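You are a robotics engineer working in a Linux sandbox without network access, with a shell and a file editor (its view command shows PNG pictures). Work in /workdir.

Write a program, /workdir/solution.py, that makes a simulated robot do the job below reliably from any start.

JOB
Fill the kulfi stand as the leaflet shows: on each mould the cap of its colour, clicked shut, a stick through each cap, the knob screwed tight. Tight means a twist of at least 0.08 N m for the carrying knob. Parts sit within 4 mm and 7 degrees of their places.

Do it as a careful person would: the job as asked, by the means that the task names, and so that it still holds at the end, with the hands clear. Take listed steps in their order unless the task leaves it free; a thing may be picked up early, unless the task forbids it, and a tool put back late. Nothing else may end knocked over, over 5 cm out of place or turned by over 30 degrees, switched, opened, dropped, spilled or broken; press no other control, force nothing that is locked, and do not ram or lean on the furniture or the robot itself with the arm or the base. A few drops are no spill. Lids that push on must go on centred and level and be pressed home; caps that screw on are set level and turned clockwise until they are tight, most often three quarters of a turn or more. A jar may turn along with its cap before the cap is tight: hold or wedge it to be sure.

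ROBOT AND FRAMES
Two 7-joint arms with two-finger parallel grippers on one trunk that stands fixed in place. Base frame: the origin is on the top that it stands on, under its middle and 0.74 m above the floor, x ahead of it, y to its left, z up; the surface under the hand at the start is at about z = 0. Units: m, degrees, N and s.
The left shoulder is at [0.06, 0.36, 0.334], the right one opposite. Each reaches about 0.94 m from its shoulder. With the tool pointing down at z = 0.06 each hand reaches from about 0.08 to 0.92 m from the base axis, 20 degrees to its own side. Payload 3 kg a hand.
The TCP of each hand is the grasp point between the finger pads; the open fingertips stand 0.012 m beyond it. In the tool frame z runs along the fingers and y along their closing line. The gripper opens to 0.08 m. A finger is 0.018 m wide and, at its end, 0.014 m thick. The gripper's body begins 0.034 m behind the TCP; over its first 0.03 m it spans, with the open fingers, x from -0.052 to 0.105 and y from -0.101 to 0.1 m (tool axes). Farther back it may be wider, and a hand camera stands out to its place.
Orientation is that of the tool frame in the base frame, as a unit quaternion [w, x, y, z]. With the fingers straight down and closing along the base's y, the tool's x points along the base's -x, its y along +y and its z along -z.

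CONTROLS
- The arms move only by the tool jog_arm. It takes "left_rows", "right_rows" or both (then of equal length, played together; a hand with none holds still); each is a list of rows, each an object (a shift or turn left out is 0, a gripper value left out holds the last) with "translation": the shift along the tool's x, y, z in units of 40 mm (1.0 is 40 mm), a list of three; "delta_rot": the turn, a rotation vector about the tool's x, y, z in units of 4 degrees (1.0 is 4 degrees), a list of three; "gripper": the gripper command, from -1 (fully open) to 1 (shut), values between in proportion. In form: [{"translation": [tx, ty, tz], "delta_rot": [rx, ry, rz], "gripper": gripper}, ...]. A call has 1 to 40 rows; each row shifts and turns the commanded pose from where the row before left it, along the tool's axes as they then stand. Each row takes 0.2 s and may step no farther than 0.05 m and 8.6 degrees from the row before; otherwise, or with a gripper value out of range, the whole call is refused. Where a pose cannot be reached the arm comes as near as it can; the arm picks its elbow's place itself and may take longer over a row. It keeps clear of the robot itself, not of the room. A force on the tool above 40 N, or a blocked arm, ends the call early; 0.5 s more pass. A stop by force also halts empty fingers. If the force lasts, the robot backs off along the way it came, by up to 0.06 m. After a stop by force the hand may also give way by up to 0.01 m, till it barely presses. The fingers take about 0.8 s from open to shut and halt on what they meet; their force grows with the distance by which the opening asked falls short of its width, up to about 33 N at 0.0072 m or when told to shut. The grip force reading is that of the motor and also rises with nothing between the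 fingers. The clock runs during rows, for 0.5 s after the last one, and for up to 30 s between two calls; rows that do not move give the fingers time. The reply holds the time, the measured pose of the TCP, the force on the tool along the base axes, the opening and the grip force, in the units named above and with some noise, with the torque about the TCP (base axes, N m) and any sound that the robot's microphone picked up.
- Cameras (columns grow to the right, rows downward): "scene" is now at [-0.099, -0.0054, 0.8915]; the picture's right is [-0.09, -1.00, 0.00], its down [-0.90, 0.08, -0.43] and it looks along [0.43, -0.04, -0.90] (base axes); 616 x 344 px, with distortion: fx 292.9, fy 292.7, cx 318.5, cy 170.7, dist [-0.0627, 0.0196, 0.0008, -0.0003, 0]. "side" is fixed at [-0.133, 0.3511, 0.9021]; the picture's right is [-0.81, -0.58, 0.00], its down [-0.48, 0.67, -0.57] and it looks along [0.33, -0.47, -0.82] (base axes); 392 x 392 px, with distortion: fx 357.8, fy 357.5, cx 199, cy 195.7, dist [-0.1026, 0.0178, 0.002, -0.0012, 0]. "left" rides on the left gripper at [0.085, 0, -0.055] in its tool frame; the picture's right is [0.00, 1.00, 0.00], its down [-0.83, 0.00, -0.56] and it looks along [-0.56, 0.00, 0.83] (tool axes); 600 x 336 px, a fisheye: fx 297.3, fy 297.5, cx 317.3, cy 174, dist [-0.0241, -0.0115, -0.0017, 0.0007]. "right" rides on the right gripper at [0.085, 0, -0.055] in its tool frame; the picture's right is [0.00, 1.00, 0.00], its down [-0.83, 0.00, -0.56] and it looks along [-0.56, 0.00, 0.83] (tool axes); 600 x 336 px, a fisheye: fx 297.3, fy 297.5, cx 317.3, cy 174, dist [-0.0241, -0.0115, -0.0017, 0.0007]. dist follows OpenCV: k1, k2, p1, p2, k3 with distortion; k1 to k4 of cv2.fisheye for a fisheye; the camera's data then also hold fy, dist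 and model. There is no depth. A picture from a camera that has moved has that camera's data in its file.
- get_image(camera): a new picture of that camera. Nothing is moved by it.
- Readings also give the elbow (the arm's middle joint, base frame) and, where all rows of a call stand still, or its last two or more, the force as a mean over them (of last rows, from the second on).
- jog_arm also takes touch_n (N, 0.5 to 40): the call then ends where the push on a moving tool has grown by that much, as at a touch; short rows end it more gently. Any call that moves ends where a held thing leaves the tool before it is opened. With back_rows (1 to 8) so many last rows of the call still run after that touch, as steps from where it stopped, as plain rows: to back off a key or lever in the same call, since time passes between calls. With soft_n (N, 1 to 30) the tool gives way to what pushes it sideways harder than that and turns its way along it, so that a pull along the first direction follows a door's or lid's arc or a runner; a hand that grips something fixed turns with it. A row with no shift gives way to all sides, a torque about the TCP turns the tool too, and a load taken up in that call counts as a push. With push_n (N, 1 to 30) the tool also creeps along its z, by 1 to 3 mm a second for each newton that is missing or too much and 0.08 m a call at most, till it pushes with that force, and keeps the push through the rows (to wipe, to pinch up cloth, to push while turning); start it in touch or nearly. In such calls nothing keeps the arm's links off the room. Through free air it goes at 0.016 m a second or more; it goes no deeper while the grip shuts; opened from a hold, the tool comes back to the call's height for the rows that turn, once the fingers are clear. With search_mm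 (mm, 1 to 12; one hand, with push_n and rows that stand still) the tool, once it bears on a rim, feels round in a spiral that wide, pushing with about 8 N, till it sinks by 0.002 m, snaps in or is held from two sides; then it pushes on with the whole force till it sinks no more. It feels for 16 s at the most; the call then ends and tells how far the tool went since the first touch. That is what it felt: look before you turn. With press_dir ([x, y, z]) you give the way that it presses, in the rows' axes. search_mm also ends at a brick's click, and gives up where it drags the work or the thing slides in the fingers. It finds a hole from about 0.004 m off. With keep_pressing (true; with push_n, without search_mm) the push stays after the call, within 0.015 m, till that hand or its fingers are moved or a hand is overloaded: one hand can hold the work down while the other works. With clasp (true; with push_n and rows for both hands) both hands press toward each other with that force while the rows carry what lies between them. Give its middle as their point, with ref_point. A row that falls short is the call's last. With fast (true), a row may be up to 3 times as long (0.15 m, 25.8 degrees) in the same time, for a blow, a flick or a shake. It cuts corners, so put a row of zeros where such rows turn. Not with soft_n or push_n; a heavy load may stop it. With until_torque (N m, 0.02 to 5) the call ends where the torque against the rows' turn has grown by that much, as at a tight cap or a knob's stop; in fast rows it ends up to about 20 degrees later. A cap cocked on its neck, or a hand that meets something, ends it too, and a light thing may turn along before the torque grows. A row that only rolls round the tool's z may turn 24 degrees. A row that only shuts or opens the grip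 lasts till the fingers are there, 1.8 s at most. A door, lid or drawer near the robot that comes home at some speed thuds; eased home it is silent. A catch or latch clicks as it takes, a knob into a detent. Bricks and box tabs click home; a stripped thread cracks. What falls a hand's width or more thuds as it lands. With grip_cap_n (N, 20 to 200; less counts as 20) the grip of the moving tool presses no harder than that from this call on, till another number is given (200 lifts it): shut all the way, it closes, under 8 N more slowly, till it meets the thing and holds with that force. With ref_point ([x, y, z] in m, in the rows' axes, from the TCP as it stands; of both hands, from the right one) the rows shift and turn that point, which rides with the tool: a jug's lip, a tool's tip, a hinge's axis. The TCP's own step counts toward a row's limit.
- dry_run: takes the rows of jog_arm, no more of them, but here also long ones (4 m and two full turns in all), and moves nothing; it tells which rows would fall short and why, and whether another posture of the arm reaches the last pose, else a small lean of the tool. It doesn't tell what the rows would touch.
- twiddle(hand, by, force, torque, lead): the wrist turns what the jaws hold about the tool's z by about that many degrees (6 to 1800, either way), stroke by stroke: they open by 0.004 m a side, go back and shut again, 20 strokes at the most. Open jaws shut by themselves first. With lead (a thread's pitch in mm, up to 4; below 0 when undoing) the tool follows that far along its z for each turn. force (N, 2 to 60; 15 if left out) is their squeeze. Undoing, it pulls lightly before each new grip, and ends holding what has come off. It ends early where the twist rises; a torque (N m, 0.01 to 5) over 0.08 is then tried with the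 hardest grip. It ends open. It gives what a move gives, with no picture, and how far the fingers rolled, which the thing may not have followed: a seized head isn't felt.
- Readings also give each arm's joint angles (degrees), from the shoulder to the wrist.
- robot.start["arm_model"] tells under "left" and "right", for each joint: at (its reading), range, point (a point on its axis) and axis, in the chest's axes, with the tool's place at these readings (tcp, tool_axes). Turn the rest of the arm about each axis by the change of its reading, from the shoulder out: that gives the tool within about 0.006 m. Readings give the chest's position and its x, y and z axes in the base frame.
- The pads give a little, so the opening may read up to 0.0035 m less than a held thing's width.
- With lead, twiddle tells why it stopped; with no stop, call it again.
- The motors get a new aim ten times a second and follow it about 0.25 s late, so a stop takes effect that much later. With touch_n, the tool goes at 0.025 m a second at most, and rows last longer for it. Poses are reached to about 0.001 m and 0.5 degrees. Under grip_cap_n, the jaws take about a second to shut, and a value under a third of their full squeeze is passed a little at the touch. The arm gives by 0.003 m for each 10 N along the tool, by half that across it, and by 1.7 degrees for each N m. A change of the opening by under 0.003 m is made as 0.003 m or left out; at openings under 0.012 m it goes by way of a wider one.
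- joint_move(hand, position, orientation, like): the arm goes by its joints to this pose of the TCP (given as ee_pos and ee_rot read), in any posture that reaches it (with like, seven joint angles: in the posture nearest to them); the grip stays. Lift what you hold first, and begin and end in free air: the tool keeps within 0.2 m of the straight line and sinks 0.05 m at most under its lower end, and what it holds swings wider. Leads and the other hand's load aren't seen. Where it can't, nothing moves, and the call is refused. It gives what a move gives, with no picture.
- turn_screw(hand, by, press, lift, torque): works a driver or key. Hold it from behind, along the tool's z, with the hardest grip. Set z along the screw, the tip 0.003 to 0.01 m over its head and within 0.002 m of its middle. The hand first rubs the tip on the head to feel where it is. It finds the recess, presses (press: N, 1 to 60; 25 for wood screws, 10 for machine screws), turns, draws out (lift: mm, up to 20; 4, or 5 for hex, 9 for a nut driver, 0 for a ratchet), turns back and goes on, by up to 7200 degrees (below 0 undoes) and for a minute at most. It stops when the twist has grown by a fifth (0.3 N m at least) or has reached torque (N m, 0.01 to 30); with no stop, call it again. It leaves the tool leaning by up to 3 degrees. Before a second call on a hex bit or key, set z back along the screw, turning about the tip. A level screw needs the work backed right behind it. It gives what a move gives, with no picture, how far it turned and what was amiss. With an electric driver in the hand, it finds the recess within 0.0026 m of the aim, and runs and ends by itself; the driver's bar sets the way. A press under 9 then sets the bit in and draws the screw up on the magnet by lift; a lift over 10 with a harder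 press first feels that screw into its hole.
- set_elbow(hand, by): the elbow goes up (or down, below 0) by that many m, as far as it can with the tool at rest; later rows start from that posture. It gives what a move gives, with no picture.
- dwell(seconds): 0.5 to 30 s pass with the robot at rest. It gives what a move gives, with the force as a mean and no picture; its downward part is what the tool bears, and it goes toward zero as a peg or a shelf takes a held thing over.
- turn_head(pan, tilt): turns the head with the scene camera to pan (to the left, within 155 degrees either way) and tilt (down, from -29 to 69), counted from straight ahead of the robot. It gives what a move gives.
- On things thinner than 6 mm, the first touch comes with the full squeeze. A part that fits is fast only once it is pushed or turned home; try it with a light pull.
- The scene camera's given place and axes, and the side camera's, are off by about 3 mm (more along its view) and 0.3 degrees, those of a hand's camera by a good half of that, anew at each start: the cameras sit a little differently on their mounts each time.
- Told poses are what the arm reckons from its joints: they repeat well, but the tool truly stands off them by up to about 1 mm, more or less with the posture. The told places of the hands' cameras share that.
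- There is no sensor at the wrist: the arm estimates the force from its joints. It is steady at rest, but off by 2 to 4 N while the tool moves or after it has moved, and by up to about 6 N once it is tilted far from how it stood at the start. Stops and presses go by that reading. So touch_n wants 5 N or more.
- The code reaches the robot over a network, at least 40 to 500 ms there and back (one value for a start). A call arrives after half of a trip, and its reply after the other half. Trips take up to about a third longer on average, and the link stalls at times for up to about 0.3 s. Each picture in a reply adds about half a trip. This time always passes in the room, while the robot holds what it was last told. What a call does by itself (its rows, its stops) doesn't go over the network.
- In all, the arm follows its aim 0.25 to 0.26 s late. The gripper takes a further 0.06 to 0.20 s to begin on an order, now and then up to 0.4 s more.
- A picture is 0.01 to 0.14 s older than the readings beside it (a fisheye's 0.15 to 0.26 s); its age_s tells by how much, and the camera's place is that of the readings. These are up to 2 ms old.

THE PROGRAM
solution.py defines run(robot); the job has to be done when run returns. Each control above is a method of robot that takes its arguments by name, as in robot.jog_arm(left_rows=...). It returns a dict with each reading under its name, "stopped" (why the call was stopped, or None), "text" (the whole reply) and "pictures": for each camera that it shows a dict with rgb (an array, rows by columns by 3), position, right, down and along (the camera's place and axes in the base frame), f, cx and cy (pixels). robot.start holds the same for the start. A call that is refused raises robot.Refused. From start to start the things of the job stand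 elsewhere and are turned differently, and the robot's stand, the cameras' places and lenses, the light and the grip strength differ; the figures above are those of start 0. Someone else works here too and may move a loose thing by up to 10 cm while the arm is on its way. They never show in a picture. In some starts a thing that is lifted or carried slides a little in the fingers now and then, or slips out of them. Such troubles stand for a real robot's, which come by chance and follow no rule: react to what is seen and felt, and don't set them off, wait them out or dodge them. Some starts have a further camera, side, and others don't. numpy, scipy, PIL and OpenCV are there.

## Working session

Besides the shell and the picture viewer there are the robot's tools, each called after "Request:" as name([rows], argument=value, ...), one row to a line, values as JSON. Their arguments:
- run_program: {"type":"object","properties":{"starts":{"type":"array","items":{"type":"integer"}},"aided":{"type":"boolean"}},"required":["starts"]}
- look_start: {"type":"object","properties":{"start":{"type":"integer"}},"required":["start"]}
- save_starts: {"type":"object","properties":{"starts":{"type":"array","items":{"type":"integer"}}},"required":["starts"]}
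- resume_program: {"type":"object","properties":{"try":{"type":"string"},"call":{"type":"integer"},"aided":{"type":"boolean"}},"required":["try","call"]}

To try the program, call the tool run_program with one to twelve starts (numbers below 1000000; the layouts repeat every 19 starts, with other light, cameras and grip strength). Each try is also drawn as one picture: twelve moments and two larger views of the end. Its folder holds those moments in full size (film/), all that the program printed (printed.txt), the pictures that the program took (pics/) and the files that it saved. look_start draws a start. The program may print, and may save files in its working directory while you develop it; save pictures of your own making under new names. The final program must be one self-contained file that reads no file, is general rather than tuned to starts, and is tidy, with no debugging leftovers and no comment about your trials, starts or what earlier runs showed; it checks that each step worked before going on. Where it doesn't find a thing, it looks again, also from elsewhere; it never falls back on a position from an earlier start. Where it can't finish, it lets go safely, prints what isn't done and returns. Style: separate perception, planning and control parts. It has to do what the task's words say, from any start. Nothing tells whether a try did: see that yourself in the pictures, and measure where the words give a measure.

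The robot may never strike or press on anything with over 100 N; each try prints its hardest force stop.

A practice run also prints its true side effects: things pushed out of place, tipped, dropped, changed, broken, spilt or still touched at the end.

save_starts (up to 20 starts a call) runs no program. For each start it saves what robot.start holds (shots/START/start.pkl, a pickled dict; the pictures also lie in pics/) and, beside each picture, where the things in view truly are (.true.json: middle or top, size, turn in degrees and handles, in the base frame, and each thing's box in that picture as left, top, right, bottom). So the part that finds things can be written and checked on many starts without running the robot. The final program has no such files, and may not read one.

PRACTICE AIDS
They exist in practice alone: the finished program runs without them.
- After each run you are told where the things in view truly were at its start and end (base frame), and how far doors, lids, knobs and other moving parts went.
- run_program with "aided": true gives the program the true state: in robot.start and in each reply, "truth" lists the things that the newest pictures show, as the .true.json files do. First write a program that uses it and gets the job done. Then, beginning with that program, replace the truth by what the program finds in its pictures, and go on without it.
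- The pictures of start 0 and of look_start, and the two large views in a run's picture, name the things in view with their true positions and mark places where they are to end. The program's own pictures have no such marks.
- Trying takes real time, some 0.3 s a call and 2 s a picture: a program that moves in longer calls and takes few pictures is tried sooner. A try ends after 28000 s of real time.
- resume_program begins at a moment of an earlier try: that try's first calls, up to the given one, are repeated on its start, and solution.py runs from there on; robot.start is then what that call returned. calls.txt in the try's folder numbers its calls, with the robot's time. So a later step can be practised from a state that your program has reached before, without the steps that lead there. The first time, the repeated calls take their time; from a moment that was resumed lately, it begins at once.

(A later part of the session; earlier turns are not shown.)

```bash
cd /workdir && cat src/f_job.py
```

```text
# ======================================================================================
# The job
# ======================================================================================

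SURVEY_PLACES = np.array([[0.39, 0.07, 0.35], [0.29, 0.21, 0.35], [0.39, 0.33, 0.35]])  # of the left hand
SURVEY_SHIFTS = np.array([[0.0, 0.0, 0.0], [-0.04, 0.05, -0.03], [0.03, -0.04, 0.03]])
TIGHT = 0.15  # N m
ATTEMPTS = 6


class Job:
    """Takes the parts to the stand one by one, with one hand at a time."""

    def __init__(self, robot):
        readings = dict(robot.start)
        self.hands = {side: Hand(robot, side, readings) for side in HANDS}
        self.arms = {side: hand.arm for side, hand in self.hands.items()}
        for side, other in (HANDS, HANDS[::-1]):
            self.arms[side].neighbours += self.arms[other].capsules(PARKED)
        self.hand = self.hands["right"]
        self.scene = Scene()
        self.surveys = 0
        self.held = None   # the part in the hand, with its body in the tool's axes
        self.way_out = []  # the corners of the way up from a grasp, while the hand is on it
        self.step = None
        self.tried = []    # the steps, hands and pitches that were tried
        self.faults = dict.fromkeys(STEPS, "not reached")  # the steps that are not done, and why

    def space(self, without=None):
        return Space(self.scene.assembly() + self.scene.loose_bodies(without), self.scene.trays, self.scene.leaflet)

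    # ---- looking about

    def get_ready(self):
        for hand in self.hands.values():
            hand.rise(0.34)
            hand.go(np.r_[min(hand.pose[0], 0.42), hand.pose[1:]])
            mount, support = find_mount(hand.look())
            if support > 0.4:
                hand.mount = mount
        self.use("left")

    def use(self, side):
        """Parks the other arm."""
        self.hands[HANDS[1 - HANDS.index(side)]].travel(PARKED, self.space())
        self.hand = self.hands[side]

    def survey(self):
        """Looks over the whole table with both hands, each time from other places."""
        places, views = SURVEY_PLACES + SURVEY_SHIFTS[self.surveys % len(SURVEY_SHIFTS)], []
        self.surveys += 1
        for side in sorted(HANDS, key=lambda side: side != self.hand.side):
            self.use(side)
            for place in places[::-1] if views else places:
                posture = plan_view(self.hand.arm, place * [1, 1 if side == "left" else -1, 1], self.space())
                if posture is not None:
                    self.hand.travel(posture, self.space())
                    views.append(self.hand.look())
        self.scene.take_survey(views)

    # ---- taking, carrying and setting down

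    def held_body(self):
        return self.held.body.moved((self.hand.axes, self.hand.pose[:3]))

    def hold(self, part, body, axes, tcp):
        self.held = replace(part, body=body.moved((axes.T, -axes.T @ tcp)))

    def is_gripping(self):
        return self.held is not None and abs(self.hand.opening - self.held.kind.width) < 0.003

    def check_grip(self):
        if not self.is_gripping():
            raise Trouble(f"the {self.held.kind.name} is not between the fingers")

    def plan_for(self, part, aim, body=None):
        def bias(hand, pitch):
            return 0.8 * (hand != self.hand.side) + 0.7 * self.tried.count((self.step, hand, pitch))

        return plan_pick(self.arms, self.space(part), part.kind, body or part.body, aim, bias)

    def sight(self, part, pose):
        """Looks at a loose part; gives the grasp pose for where it is now."""
        if not self.scene.track_part(self.hand.look(), part):
            raise Trouble(f"the {part.colour} {part.kind.name} is not where it was")
        return grasp_poses(part.kind, part.body, [pose[3]], pose[4])[0]

    def approach(self, plan, opening):
        """Brings the plan's hand high over the plan's pose."""
        self.tried.append((self.step, plan.hand, plan.pose[4]))
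        self.use(plan.hand)
        self.hand.travel(plan.posture, self.space())
        self.hand.grip(opening)
        self.way_out = way_up(plan.pose, plan.sidestep, HOVER_HEIGHT)
        self.hand.go(self.way_out[-1])

    def pick(self, part, plan):
        """Takes a loose part and lifts it clear of all else."""
        self.approach(plan, part.kind.opening)
        hand, kind = self.hand, part.kind
        hand.go(lookout(plan, part.body.at(kind.rim[0])))
        pose = self.sight(part, plan.pose)
        for corner in way_up(pose, plan.sidestep, HOVER_HEIGHT)[-2:0:-1] + [lifted(pose, CLOSE_OVER)]:
            hand.go(corner)
        hand.go(self.sight(part, pose))
        self.scene.take_up(part)
        hand.grip(0.0)
        self.hold(part, part.body, hand.axes, hand.pose[:3])
        self.held.body.foot[1] = 0.0
        self.check_grip()
        self.leave(carry_height(kind))
        self.check_grip()

    def leave(self, height=HOVER_HEIGHT):
        """Takes the hand up to the height, the way that it came."""
        for corner in self.way_out[:-1]:
            if corner[2] > self.hand.pose[2] - 0.01:
                self.hand.go(corner)
        self.way_out = []
        self.hand.rise(height)

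    def carry(self, aims):
        """Takes the lifted part over the aim that is best to reach; gives that aim."""
        hand, kind, space, options = self.hand, self.held.kind, self.space(), []
        for aim in aims:
            ends, costs = aim.poses(kind, self.held.body, space)
            if len(ends):
                goals, costs = plan_carries(hand.arm, hand.posture[None], hand.pose[None], ends, costs, space)
                options.append((costs[0], goals[0], aim))
        cost, goal, aim = min(options, key=lambda option: option[0], default=(np.inf, None, None))
        if not np.isfinite(cost):
            raise Trouble(f"there is no way to carry the {kind.name}")
        hand.go(at_height(goal, hand.pose[2]), turn=goal[3] - hand.pose[3])
        self.check_grip()
        return aim

    def look_at_held(self):
        """Sees how the part sits between the fingers."""
        view = self.hand.look()
        self.check_grip()
        body = track_held(view, self.held.body.moved((view.tool, view.tcp)))
        if body is None:
            raise Trouble(f"the held {self.held.kind.name} can't be made out")
        self.hold(self.held, body, view.tool, view.tcp)
        return view, body

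    def release(self):
        self.hand.grip(self.held.kind.opening)
        self.held = None

    def set_down(self, places):
        """Stands the lifted part at one of the places."""
        foot = self.carry([aim_at_rest(place) for place in places]).foot
        with suppress(Trouble):
            self.look_at_held()
        self.check_grip()
        rest = pose_for(self.held.body, foot, self.hand.pose[3])
        self.hand.go(lifted(rest, CLOSE_OVER + 0.01))
        self.hand.feel_down(rest)
        self.scene.loose.append(replace(self.held, body=upright(self.held.kind.shape, foot, foot[2])))
        self.release()
        self.leave()

    def shift(self, part, suits):
        """Moves a part to a free place that suits; tells whether there was a way."""
        for place in self.scene.free_places(part.kind, part):
            plan = suits(place) and self.plan_for(part, aim_at_rest(place))
            if plan:
                self.pick(part, plan)
                self.set_down([place])
                return True
        return False

    def make_way(self, part, aim):
        """For a part that can't go to its aim in one grasp: moves it to where it can, or else moves a neighbour off."""
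        def distance(point):
            return np.linalg.norm((point - part.body.foot)[:2])

        neighbours = [other for other in self.scene.loose
                      if other is not part and other.kind is not STICKS and distance(other.body.foot) < 0.13]
        if not (self.shift(part, lambda place: self.plan_for(part, aim, upright(part.kind.shape, place, place[2])))
                or any(self.shift(other, lambda place: distance(place) > 0.15)
                       for other in sorted(neighbours, key=lambda other: distance(other.body.foot)))):
            raise Trouble(f"there is no way to take the {part.colour} {part.kind.name}")

    def fetch(self, kind, colour):
        """Brings a part over its home on the stand."""
        if self.scene.stand is None or not self.scene.candidates(kind, colour):
            raise Trouble(f"the {kind.name if self.scene.stand else 'stand'} is not to be seen")
        aim = aim_at_home(kind, colour, self.scene)
        for _ in range(4):
            for part in self.scene.candidates(kind, colour):
                plan = self.plan_for(part, aim)
                if plan:
                    self.pick(part, plan)
                    self.carry([aim])
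                    return
            self.make_way(part, aim)
        raise Trouble(f"the {kind.name} is hemmed in")

    # ---- fitting

    def line_up(self, colour):
        """Brings the held part's foot close over its place on the stand; gives the pose that has it home."""
        kind = self.held.kind
        for attempt in range(5):
            view, body = self.look_at_held()
            if not self.scene.track_stand(view, [body]):
                raise Trouble("the stand is not where it was")
            foot, receiver = self.scene.home(kind, colour).foot, self.scene.receiver(kind, colour)
            if receiver and attempt:
                found, support = self.scene.locate(view, receiver, [body])
                if support >= LEAST_SUPPORT:
                    foot[:2] = found.foot[:2]
            home = pose_for(self.held.body, foot, self.hand.pose[3])
            if self.space().hand_gap(home[None], kind.opening)[0] < 0.0:
                raise Trouble(f"the {kind.name} has slid so far that the hand has no room at the stand")
            self.hand.go(lifted(home, waiting_height(kind) - kind.seat))
            if attempt and np.linalg.norm((foot - body.foot)[:2]) < 0.0015:
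                break
        return home

    def lower(self, home):
        """Lowers the held part to its home, feeling round where it catches on a rim; tells whether it got there."""
        hand, kind = self.hand, self.held.kind
        for level in (*kind.ledges, kind.seat):
            if self.held_body().foot[2] < level - 0.003 or not hand.feel_down(lifted(home, level - kind.seat)):
                continue
            self.check_grip()
            foot = self.held_body().foot
            if foot[2] > kind.seat + kind.short and abs(foot[2] - level) < 0.004:
                hand.press(8, 2, search_mm=3)
                self.check_grip()
                foot = self.held_body().foot
                home = np.r_[hand.pose[:2], home[2:]]
            if foot[2] <= kind.seat + kind.short or foot[2] > level - 0.003:
                return foot[2] <= kind.seat + kind.short
        return False

    def put_on(self, kind, colour):
        """Brings a part to the stand and lets go of it in its place."""
        self.fetch(kind, colour)
        for _ in range(3):
            home = self.line_up(colour)
            if self.lower(home):
                foot = self.held_body().foot
                self.release()
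                self.scene.fitted.append((kind, colour))
                return foot
            self.hand.rise(home[2] + waiting_height(kind) - kind.seat)
        raise Trouble(f"the {kind.name} did not go into its place")

    def return_to(self, kind, colour):
        """Brings an empty hand over a part on the stand; gives that part's foot."""
        plan = self.plan_for(Part(kind, colour, self.scene.home(kind, colour)), aim_at_home(kind, colour, self.scene))
        if plan is None:
            raise Trouble(f"there is no way to the {kind.name}")
        self.approach(plan, kind.opening)
        self.confirm(kind, colour)
        return self.scene.home(kind, colour).foot

    def fingertips_onto(self, point, opening):
        """Sets the fingertips on a level top at the point; gives how much higher than that they meet it."""
        top = np.r_[point + FINGERTIP * UP, self.hand.pose[3], 0.0]
        self.hand.go(lifted(top, 0.01))
        self.hand.grip(opening)
        if not self.hand.feel_down(top):
            raise Trouble("the fingertips met nothing")
        return self.hand.pose[2] - top[2]

    def click_shut(self, foot):
        for _ in range(2):
            self.fingertips_onto(np.r_[foot[:2], CAPS.seat + CAPS.rim[0]], 0.023)
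            self.hand.press(30, 2.4)
            if any("snap" in sound for sound in self.hand.sounds):
                return
        raise Trouble("the cap did not click")

    def screw_tight(self, foot):
        self.hand.go([*foot + KNOBS.grasp * UP, self.hand.pose[3], 0.0])
        if not any(self.hand.screw(900, TIGHT) for _ in range(5)):
            raise Trouble("the knob did not come tight")
        if self.fingertips_onto(np.r_[self.hand.pose[:2], KNOBS.seat + KNOB.height], 0.012) > 0.005:
            raise Trouble("the knob has jammed before it was down")

    def confirm(self, kind, colour):
        if not self.scene.shows_home(self.hand.look(), kind, colour):
            self.scene.fitted.remove((kind, colour))
            raise Trouble(f"the {kind.name} is not to be seen on the stand")

    def take_step(self, kind, colour):
        if (kind, colour) in self.scene.fitted:
            foot = self.return_to(kind, colour)
        else:
            self.hands["left"].sounds.clear()
            self.hands["right"].sounds.clear()
            foot = self.put_on(kind, colour)
        if kind is CAPS:
            self.click_shut(foot)
        if kind is KNOBS:
            self.screw_tight(foot)
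        self.leave()
        self.confirm(kind, colour)

    # ---- the whole

    def let_go(self):
        """Ends with the hand empty and clear of the work; what it still holds is stood at a free place."""
        if self.is_gripping():
            with suppress(Trouble):
                self.leave(carry_height(self.held.kind))
                self.set_down(self.scene.free_places(self.held.kind))
        if self.held:
            self.release()
        self.leave()

    def attempt(self, kind, colour):
        """Takes a step; after a trouble it lets go and looks about anew."""
        self.step = kind, colour
        try:
            self.take_step(kind, colour)
            del self.faults[kind, colour]
        except Trouble as trouble:
            print(f"{colour} {kind.name}: {trouble}; looking again")
            self.faults[kind, colour] = str(trouble)
            for remedy in (self.let_go, self.survey):
                with suppress(Trouble):
                    remedy()

    def do(self):
        """Takes the leaflet's steps kind by kind; one that fails comes again after the others of its kind."""
        self.get_ready()
        self.survey()
        for kind in KINDS:
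            for colour in ATTEMPTS * [colour for step_kind, colour in STEPS if step_kind is kind]:
                if (BELOW.get(kind), colour) in self.faults:
                    self.faults[kind, colour] = f"its {BELOW[kind].name} is not done"
                elif (kind, colour) in self.faults:
                    self.attempt(kind, colour)
        self.hand.travel(PARKED, self.space())


def run(robot):
    job = Job(robot)
    try:
        job.do()
    except Trouble as trouble:
        print(f"Stopped: {trouble}")
    for (kind, colour), fault in job.faults.items():
        print(f"Not done: {colour} {kind.name} ({fault})")
```

```bash
cd /workdir && cat src/a_model.py src/b_vision.py
```

```text
"""Fills the kulfi stand as its leaflet shows: moulds, caps, knob, sticks.

The parts of this file: the model of the things, perception, planning, control, and the job.
Lengths are in metres and angles in degrees; places are in the base frame unless told otherwise.
"""
from contextlib import suppress
from dataclasses import dataclass, replace

import cv2
import numpy as np
from scipy.optimize import linear_sum_assignment
from scipy.spatial.transform import Rotation

# ======================================================================================
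# Model: the things of the job and the hand
# ======================================================================================

HANDS = ("left", "right")
UP = np.array([0.0, 0.0, 1.0])
FINGERTIP = 0.012  # how far the fingers reach beyond the TCP
FINGER_WIDTH = 0.018

# The leaflet's view from above, counter-clockwise from the ring at the front.
COLOURS = ("yellow", "green", "pink", "white", "purple")


@dataclass(frozen=True)
class Shape:
    """A round solid, as (height, radius) pairs measured from its foot."""
    outline: tuple            # its outer profile, from the bottom up
    circles: tuple            # the rims and colour borders that show in a picture
    flanks: tuple = ()        # the pieces of the outline whose sides show as straight edges
    bore: tuple = (1.0, 0.0)  # hollow from this height up, within this radius

    @property
    def height(self):
        return self.outline[-1][0]

    @property
    def radius(self):
        return max(r for _, r in self.outline)


MOULD = Shape(outline=((0.0, 0.0125), (0.051, 0.0188), (0.071, 0.021), (0.088, 0.021)),
              circles=((0.088, 0.021), (0.071, 0.021), (0.051, 0.0188), (0.0, 0.0125)),
              flanks=(0, 1, 2), bore=(0.075, 0.0203))
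CAP = Shape(outline=((0.0, 0.025), (0.013, 0.025), (0.0131, 0.008), (0.023, 0.008)),
            circles=((0.0, 0.025), (0.013, 0.025), (0.023, 0.008), (0.0131, 0.008), (0.021, 0.0035)),
            flanks=(0, 2), bore=(0.0, 0.0))
KNOB = Shape(outline=((0.0, 0.0075), (0.0179, 0.0075), (0.018, 0.016), (0.030, 0.016)),
             circles=((0.0, 0.0075), (0.018, 0.016), (0.030, 0.016)), flanks=(0, 2))
STICK = Shape(outline=((0.0, 0.003), (0.14, 0.003)), circles=((0.0, 0.003), (0.14, 0.003)), flanks=(0,))
STICK_SIDES = replace(STICK, circles=())
STICK_BEVEL = 0.001
HOLDER = Shape(outline=((0.0, 0.01), (0.029, 0.01)), circles=((0.0, 0.01), (0.029, 0.01)), flanks=(0,))
DISC = Shape(outline=((0.0, 0.092), (0.009, 0.092)), circles=((0.0, 0.092), (0.009, 0.092)))
RING = Shape(outline=((0.046, 0.0214), (0.054, 0.0214)),
             circles=((0.046, 0.0214), (0.054, 0.0214), (0.046, 0.0178)), bore=(0.0, 0.0178))
CUP = Shape(outline=((0.009, 0.016), (0.017, 0.016)), circles=((0.017, 0.016), (0.017, 0.0137)), bore=(0.0, 0.0137))
POST = Shape(outline=((0.009, 0.006), (0.135, 0.006), (0.1351, 0.003), (0.147, 0.003)),
             circles=((0.135, 0.006), (0.147, 0.003)), flanks=(0, 2))
RING_CIRCLE = 0.064
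TRAY_SIZE = np.array([0.315, 0.296])
TRAY_FLOOR, TRAY_RIM = 0.004, 0.012
LEAFLET_WIDTH = 0.44


@dataclass(frozen=True, eq=False)
class Kind:
    """What the parts of one kind share. Heights are measured from the part's foot."""
    name: str
    shape: Shape
    rim: tuple        # (height, radius) of the circle by which it is found from above
    patch: tuple      # (height, radius) of a circle on which it shows its colour
    tints: dict       # by colour: log(red / green) and log(yellow / blue), against the fingers' grey
    lightness: tuple  # the least and the most, as the log of its ratio to the fingers' grey
    grasp: float      # where the TCP is when it is held
    width: float      # what the jaws read when they hold it
    opening: float    # how far the jaws open round it
    seat: float       # how high its foot stands above the table when it is home
    short: float      # how far short of that it may rest when it has just been set on
    ledges: tuple     # the heights above the table of the rims that its foot must pass, from the top down


MOULDS = Kind("mould", MOULD, rim=(0.088, 0.021), patch=(0.088, 0.008), lightness=(-0.4, 1.0),
              tints={"yellow": (0.18, 0.88), "green": (-0.11, 0.40), "pink": (0.30, 0.10),
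                     "white": (0.07, 0.15), "purple": (0.28, -0.20)},
              grasp=0.079, width=0.0422, opening=0.064, seat=0.012, short=0.003, ledges=(0.054, 0.017))
CAPS = Kind("cap", CAP, rim=(0.013, 0.025), patch=(0.013, 0.017), lightness=(-0.6, 1.0),
            tints={"yellow": (0.23, 1.25), "green": (-0.52, 0.32), "pink": (0.59, 0.08),
                   "white": (0.03, 0.05), "purple": (0.43, -0.42)},
            grasp=0.0145, width=0.0496, opening=0.068, seat=0.090, short=0.005, ledges=(0.100,))
KNOBS = Kind("knob", KNOB, rim=(0.028, 0.016), patch=(0.030, 0.008), lightness=(-3.0, -0.6),
             tints={"black": (0.0, 0.0)},
             grasp=0.0245, width=0.0322, opening=0.054, seat=0.135, short=0.009, ledges=(0.147,))
STICKS = Kind("stick", STICK, rim=(0.029, 0.01), patch=(0.1, 0.0), lightness=(-0.8, 1.0),
              tints={"bamboo": (0.2, 0.5)},
              grasp=0.131, width=0.0055, opening=0.028, seat=0.016, short=0.006, ledges=(0.113,))
KINDS = (MOULDS, CAPS, KNOBS, STICKS)
BELOW = {CAPS: MOULDS, STICKS: CAPS}

# The job's steps in the leaflet's order: a kind of part, and the colour of its place.
STEPS = ([(MOULDS, colour) for colour in COLOURS] + [(CAPS, colour) for colour in COLOURS] + [(KNOBS, "black")]
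         + [(STICKS, colour) for colour in COLOURS])


def unit(v):
    return v / np.maximum(np.linalg.norm(v, axis=-1, keepdims=True), 1e-12)


@dataclass
class Body:
    """A shape at a place: its foot and the direction of its axis."""
    shape: Shape
    foot: np.ndarray
    axis: np.ndarray

    def at(self, height):
        return self.foot + height * self.axis

    def moved(self, motion):
        rot, shift = motion
        return Body(self.shape, rot @ self.foot + shift, rot @ self.axis)

    def contains(self, points, skin=0.0004):
        """Whether the points lie inside the solid by more than the skin."""
        rel = points - self.foot
        height = rel @ self.axis
        radius = np.sqrt(np.maximum((rel ** 2).sum(-1) - height ** 2, 0.0))
        heights, radii = zip(*self.shape.outline)
        hollow = (height > self.shape.bore[0]) & (radius < self.shape.bore[1] + skin)
        return ((height > heights[0] + skin) & (height < heights[-1] - skin)
                & (radius < np.interp(height, heights, radii) - skin) & ~hollow)

    def contour(self, eye, spacing):
        """Points on the body's edges as seen from the eye, and the edges' directions there."""
        rel = eye - self.foot
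        eye_height = rel @ self.axis
        sideways = rel - eye_height * self.axis
        front = unit(sideways + 1e-9)
        side = np.cross(self.axis, front)
        points, tangents = [], []
        for height, radius in self.shape.circles:
            count = int(np.clip(2 * np.pi * radius / spacing, 10, 120))
            angle = np.linspace(0, 2 * np.pi, count, endpoint=False)[:, None]
            points.append(self.at(height) + radius * (np.cos(angle) * front + np.sin(angle) * side))
            tangents.append(np.cos(angle) * side - np.sin(angle) * front)
        for i in self.shape.flanks:
            (low, low_radius), (high, high_radius) = self.shape.outline[i:i + 2]
            slope = (high_radius - low_radius) / (high - low)
            cos = (low_radius + slope * (eye_height - low)) / max(np.linalg.norm(sideways), 1e-6)
            if abs(cos) >= 1:
                continue
            for sin in (-np.sqrt(1 - cos ** 2), np.sqrt(1 - cos ** 2)):
                out = cos * front + sin * side
                start, end = self.at(low) + low_radius * out, self.at(high) + high_radius * out
                seen_length = np.linalg.norm(np.cross(end - start, unit(eye - (start + end) / 2)))
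                count = max(int(seen_length / spacing), 1)
                points.append(start + (end - start) * ((np.arange(count) + 0.5) / count)[:, None])
                tangents.append(np.tile(unit(end - start), (count, 1)))
        return np.vstack(points), np.vstack(tangents)


# ======================================================================================
# Perception: pictures, edges, and the fitting of bodies to them
# ======================================================================================

CAMERA_MOUNT = np.array([0.085, 0.0, -0.055])
CAMERA_AXES = np.array([[0.0, 1.0, 0.0], [-0.8269, 0.0, -0.5624], [-0.5624, 0.0, 0.8269]])
# One finger's corners (x, y beyond the pad's face, z) and the straight edges of its pad, tool axes.
FINGER_CORNERS = np.array([[x, y, z] for x in (-0.0105, 0.0105) for y, z in
                           ((0.0, 0.012), (0.0145, 0.012), (0.0, -0.007), (0.034, -0.022), (0.012, -0.034),
                            (0.034, -0.034))])
PAD_EDGES = np.array([[(0.0088, 0.002, 0.01035), (0.0088, 0.00862, 0.01035)],
                      [(0.0088, 0.00962, 0.00885), (0.0088, 0.00962, -0.00419)],
                      [(0.0068, 0.00761, -0.00569), (-0.0068, 0.00761, -0.00569)],
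                      [(-0.0088, 0.002, -0.00467), (-0.0088, 0.00762, -0.00467)]])
STILL = (np.eye(3), np.zeros(3))
TRIALS = np.random.default_rng(0).standard_normal((1200, 6))


class View:
    """A picture of a hand camera, with the place it was taken from."""

    def __init__(self, picture, tcp, opening, mount):
        self.rgb = np.asarray(picture["rgb"], np.float32)
        self.axes = np.array([picture["right"], picture["down"], picture["along"]], float)
        self.focal = np.array([picture["f"], picture["fy"]], float)
        self.centre = np.array([picture["cx"], picture["cy"]], float)
        self.distortion = np.array(picture["dist"], float)
        self.tcp = np.array(tcp, float)
        self.tool = self.axes.T @ CAMERA_AXES
        self.eye = self.tcp + self.tool @ mount
        self.opening = opening
        smooth = cv2.GaussianBlur(self.rgb, (0, 0), 0.7)
        self.gradient = [cv2.Scharr(smooth, cv2.CV_32F, dx, 1 - dx) / 32 for dx in (1, 0)]
        grain = np.median(np.linalg.norm(self.gradient[0], axis=2))
        self.faint = 1.2 + 1.5 * grain
        self.free = self._free_pixels()

    def _free_pixels(self):
        """Where the picture shows the room: inside the lens's circle and beside the fingers."""
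        free = np.zeros(self.rgb.shape[:2], np.uint8)
        cv2.circle(free, tuple(int(c) for c in self.centre), int(self.focal[0]), 1, -1)
        free[:2], free[-2:], free[:, :2], free[:, -2:] = 0, 0, 0, 0
        for side in (-1, 1):
            corners = (FINGER_CORNERS + [0, self.opening / 2, 0]) * [1, side, 1]
            outline = self.project(self.tcp + corners @ self.tool.T)
            cv2.fillConvexPoly(free, cv2.convexHull(np.round(outline).astype(np.int32)), 0)
        return free.astype(bool)

    def project(self, points):
        local = (points - self.eye) @ self.axes.T
        off_axis = np.hypot(local[..., 0], local[..., 1]) + 1e-12
        angle = np.arctan2(off_axis, local[..., 2])
        bent = angle * np.polyval([*self.distortion[::-1], 1.0], np.minimum(angle, 1.3) ** 2)
        return local[..., :2] * (bent / off_axis)[..., None] * self.focal + self.centre

    def rays(self, pixels):
        flat = (pixels - self.centre) / self.focal
        bent = np.linalg.norm(flat, axis=-1) + 1e-12
        angle = bent
        for _ in range(4):
            angle = bent / np.polyval([*self.distortion[::-1], 1.0], angle ** 2)
        return np.concatenate([flat * (np.sin(angle) / bent)[..., None], np.cos(angle)[..., None]], -1) @ self.axes

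    def on_plane(self, pixels, height):
        rays = self.rays(pixels)
        return self.eye + rays * ((height - self.eye[2]) / np.minimum(rays[..., 2], -1e-3))[..., None]

    def shows(self, points, bodies=()):
        """Which of the points are in the picture and hidden neither by a finger nor by a body."""
        column, row = np.round(self.project(points)).astype(int).T
        seen = self.free[np.clip(row, 0, self.free.shape[0] - 1), np.clip(column, 0, self.free.shape[1] - 1)]
        towards = unit(self.eye - points)
        for body in bodies:
            reach = np.hypot(body.shape.height / 2, body.shape.radius)
            middle = body.at(body.shape.height / 2) - points
            along = (middle * towards).sum(1)
            near = seen & (along > -reach) & (np.linalg.norm(np.cross(middle, towards), axis=1) < reach)
            if near.any():
                steps = np.maximum(along[near, None] + np.arange(-reach, reach, 0.0012), 0.0)
                seen[near] = ~body.contains(points[near, None] + steps[..., None] * towards[near, None]).any(1)
        return seen

    def sample(self, image, pixels):
        pixels = pixels.astype(np.float32)
        return cv2.remap(image, pixels[..., 0], pixels[..., 1], cv2.INTER_LINEAR)

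    def tints(self, pixels):
        """The colours at the pixels against the fingers' grey: two log ratios of the channels, and the lightness."""
        fingers = np.array([[0.0088, side * (self.opening / 2 + 0.012), z]
                            for side in (-1, 1) for z in (-0.002, 0.002, 0.005, 0.008)])
        grey = np.median(self.sample(self.rgb, self.project(self.tcp + fingers @ self.tool.T)[None])[0], 0)
        red, green, blue = np.moveaxis(np.log((self.sample(self.rgb, pixels) + 5) / (grey + 5)), -1, 0)
        return np.stack([red - green, (red + green) / 2 - blue, (red + green + blue) / 3], -1)

    def edges_across(self, pixels, normals, reach, keep=6):
        """The offsets (px) along each normal at which an edge crosses it, and how clear each is (0 to 1)."""
        offsets = np.arange(-reach - 1, reach + 1.01, 0.5)
        along = normals[:, ::-1] * [1, -1]
        line = pixels[:, None] + offsets[:, None] * normals[:, None]
        gx, gy = (sum(self.sample(g, line + k * along[:, None]) for k in (-1, 0, 1)) / 3 for g in self.gradient)
        across = np.linalg.norm(gx * normals[:, None, :1] + gy * normals[:, None, 1:], axis=2)
        lengthwise = np.linalg.norm(gx * along[:, None, :1] + gy * along[:, None, 1:], axis=2)
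        smooth = across[:, :-2] + 2 * across[:, 1:-1] + across[:, 2:]
        before, here, after = smooth[:, :-2], smooth[:, 1:-1], smooth[:, 2:]
        strength = np.maximum(across - 1.5 * lengthwise, 0)[:, 2:-2] * ((here > before) & (here >= after))
        place = offsets[2:-2] + 0.25 * (before - after) / np.minimum(before - 2 * here + after, -1e-6)
        best = np.argsort(-strength, axis=1)[:, :keep]
        strength = np.take_along_axis(strength, best, 1)
        return np.take_along_axis(place, best, 1), strength ** 2 / (strength ** 2 + self.faint ** 2)


def visible_contour(view, bodies, others=()):
    """The edge points of the bodies that the view shows, with the edges' directions."""
    spacing = 3.5 * np.linalg.norm(bodies[0].at(bodies[0].shape.height / 2) - view.eye) / view.focal[0]
    points, tangents = (np.vstack(part) for part in zip(*(body.contour(view.eye, spacing) for body in bodies)))
    seen = view.shows(points, [*bodies, *others])
    return points[seen], tangents[seen]


def image_normals(view, points, tangents):
    pixels = view.project(points)
    along = unit(view.project(points + 1e-5 * tangents) - pixels)
    return pixels, along[:, ::-1] * [1, -1]


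def fit_motion(view, contour, pivot, frame, spread, reach):
    """The rigid motion that lays a contour onto the picture's edges, and the share of it that they bear out.

    contour(motion) gives points and directions. spread tells how far the motion is expected to go: three
    shifts along the frame's axes (m) and three turns about them through the pivot (degrees). The search
    begins reach pixels wide and narrows down.
    """
    scale = np.r_[spread[:3], np.radians(spread[3:])]
    state, motion, support = np.zeros(6), STILL, 0.0
    widths = [w for w in (3.0, 1.6, 0.9) if w <= reach / 3.5] + [0.6, 0.6]
    for width in widths:
        points, tangents = contour(motion)
        if len(points) < 12:
            return motion, 0.0
        pixels, normals = image_normals(view, points, tangents)
        pull = np.stack([((view.project(points + 1e-5 * axis) - pixels) * normals).sum(1) / 1e-5
                         for axis in np.eye(3)], 1)
        lever = points - (motion[0] @ pivot + motion[1])
        jacobian = np.hstack([pull @ frame, np.cross(lever, pull) @ frame]) * scale
        offsets, clarity = view.edges_across(pixels, normals, reach)
        weight = 60.0 / len(points)
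        step = np.zeros(6)
        if width > 0.6:
            stiffness = jacobian.T @ jacobian / len(points) / (0.4 * reach) ** 2 + np.eye(6) / 1.5 ** 2
            trials = np.vstack([step, TRIALS @ np.linalg.cholesky(np.linalg.inv(stiffness)).T * (scale > 0)])
            miss = ((trials @ jacobian.T)[..., None] - offsets).astype(np.float32) / width
            score = (clarity * np.maximum(1 - miss ** 2 / 6, 0) ** 3).max(2).sum(1)
            step = trials[np.argmax(weight * score - 0.5 * ((state + trials) ** 2).sum(1))]
        for _ in range(4):
            miss = offsets - (jacobian @ step)[:, None]
            match = clarity * np.exp(-0.5 * (miss / width) ** 2)
            miss = np.take_along_axis(miss, match.argmax(1)[:, None], 1)[:, 0]
            trust = match.max(1) * weight / width ** 2
            step = step + np.linalg.solve(jacobian.T @ (jacobian * trust[:, None]) + np.eye(6),
                                          jacobian.T @ (trust * miss) - state - step)
        state = state + step
        rot = Rotation.from_rotvec(frame @ (state * scale)[3:]).as_matrix()
        motion = rot, pivot + frame @ (state * scale)[:3] - rot @ pivot
        support, reach = match.max(1).mean(), max(2.5 * width, 2.0)
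    return motion, support


def fit_bodies(view, bodies, spread, reach, others=(), pivot=None, frame=np.eye(3)):
    """Fits bodies that move as one; gives their motion and the share of their contour that is borne out."""
    def contour(motion):
        return visible_contour(view, [body.moved(motion) for body in bodies], others)

    return fit_motion(view, contour, bodies[0].foot if pivot is None else pivot, frame, np.array(spread), reach)


def find_mount(view):
    """Where the camera truly sits in the tool's axes, from where the finger pads show; and the fit's support."""
    share = np.linspace(0, 1, 10)[:, None, None]
    pad = (PAD_EDGES[:, 0] + share * (PAD_EDGES[:, 1] - PAD_EDGES[:, 0])).reshape(-1, 3) + [0, view.opening / 2, 0]
    along = np.tile(unit(PAD_EDGES[:, 1] - PAD_EDGES[:, 0]), (10, 1))
    points = view.tcp + np.vstack([pad, pad * [1, -1, 1]]) @ view.tool.T
    tangents = np.vstack([along, along * [1, -1, 1]]) @ view.tool.T
    (_, shift), support = fit_motion(view, lambda motion: (points + motion[1], tangents), view.tcp, view.tool,
                                     np.array([0.002, 0.002, 0.002, 0, 0, 0]), 20)
    return (view.eye - shift - view.tcp) @ view.tool, support
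```

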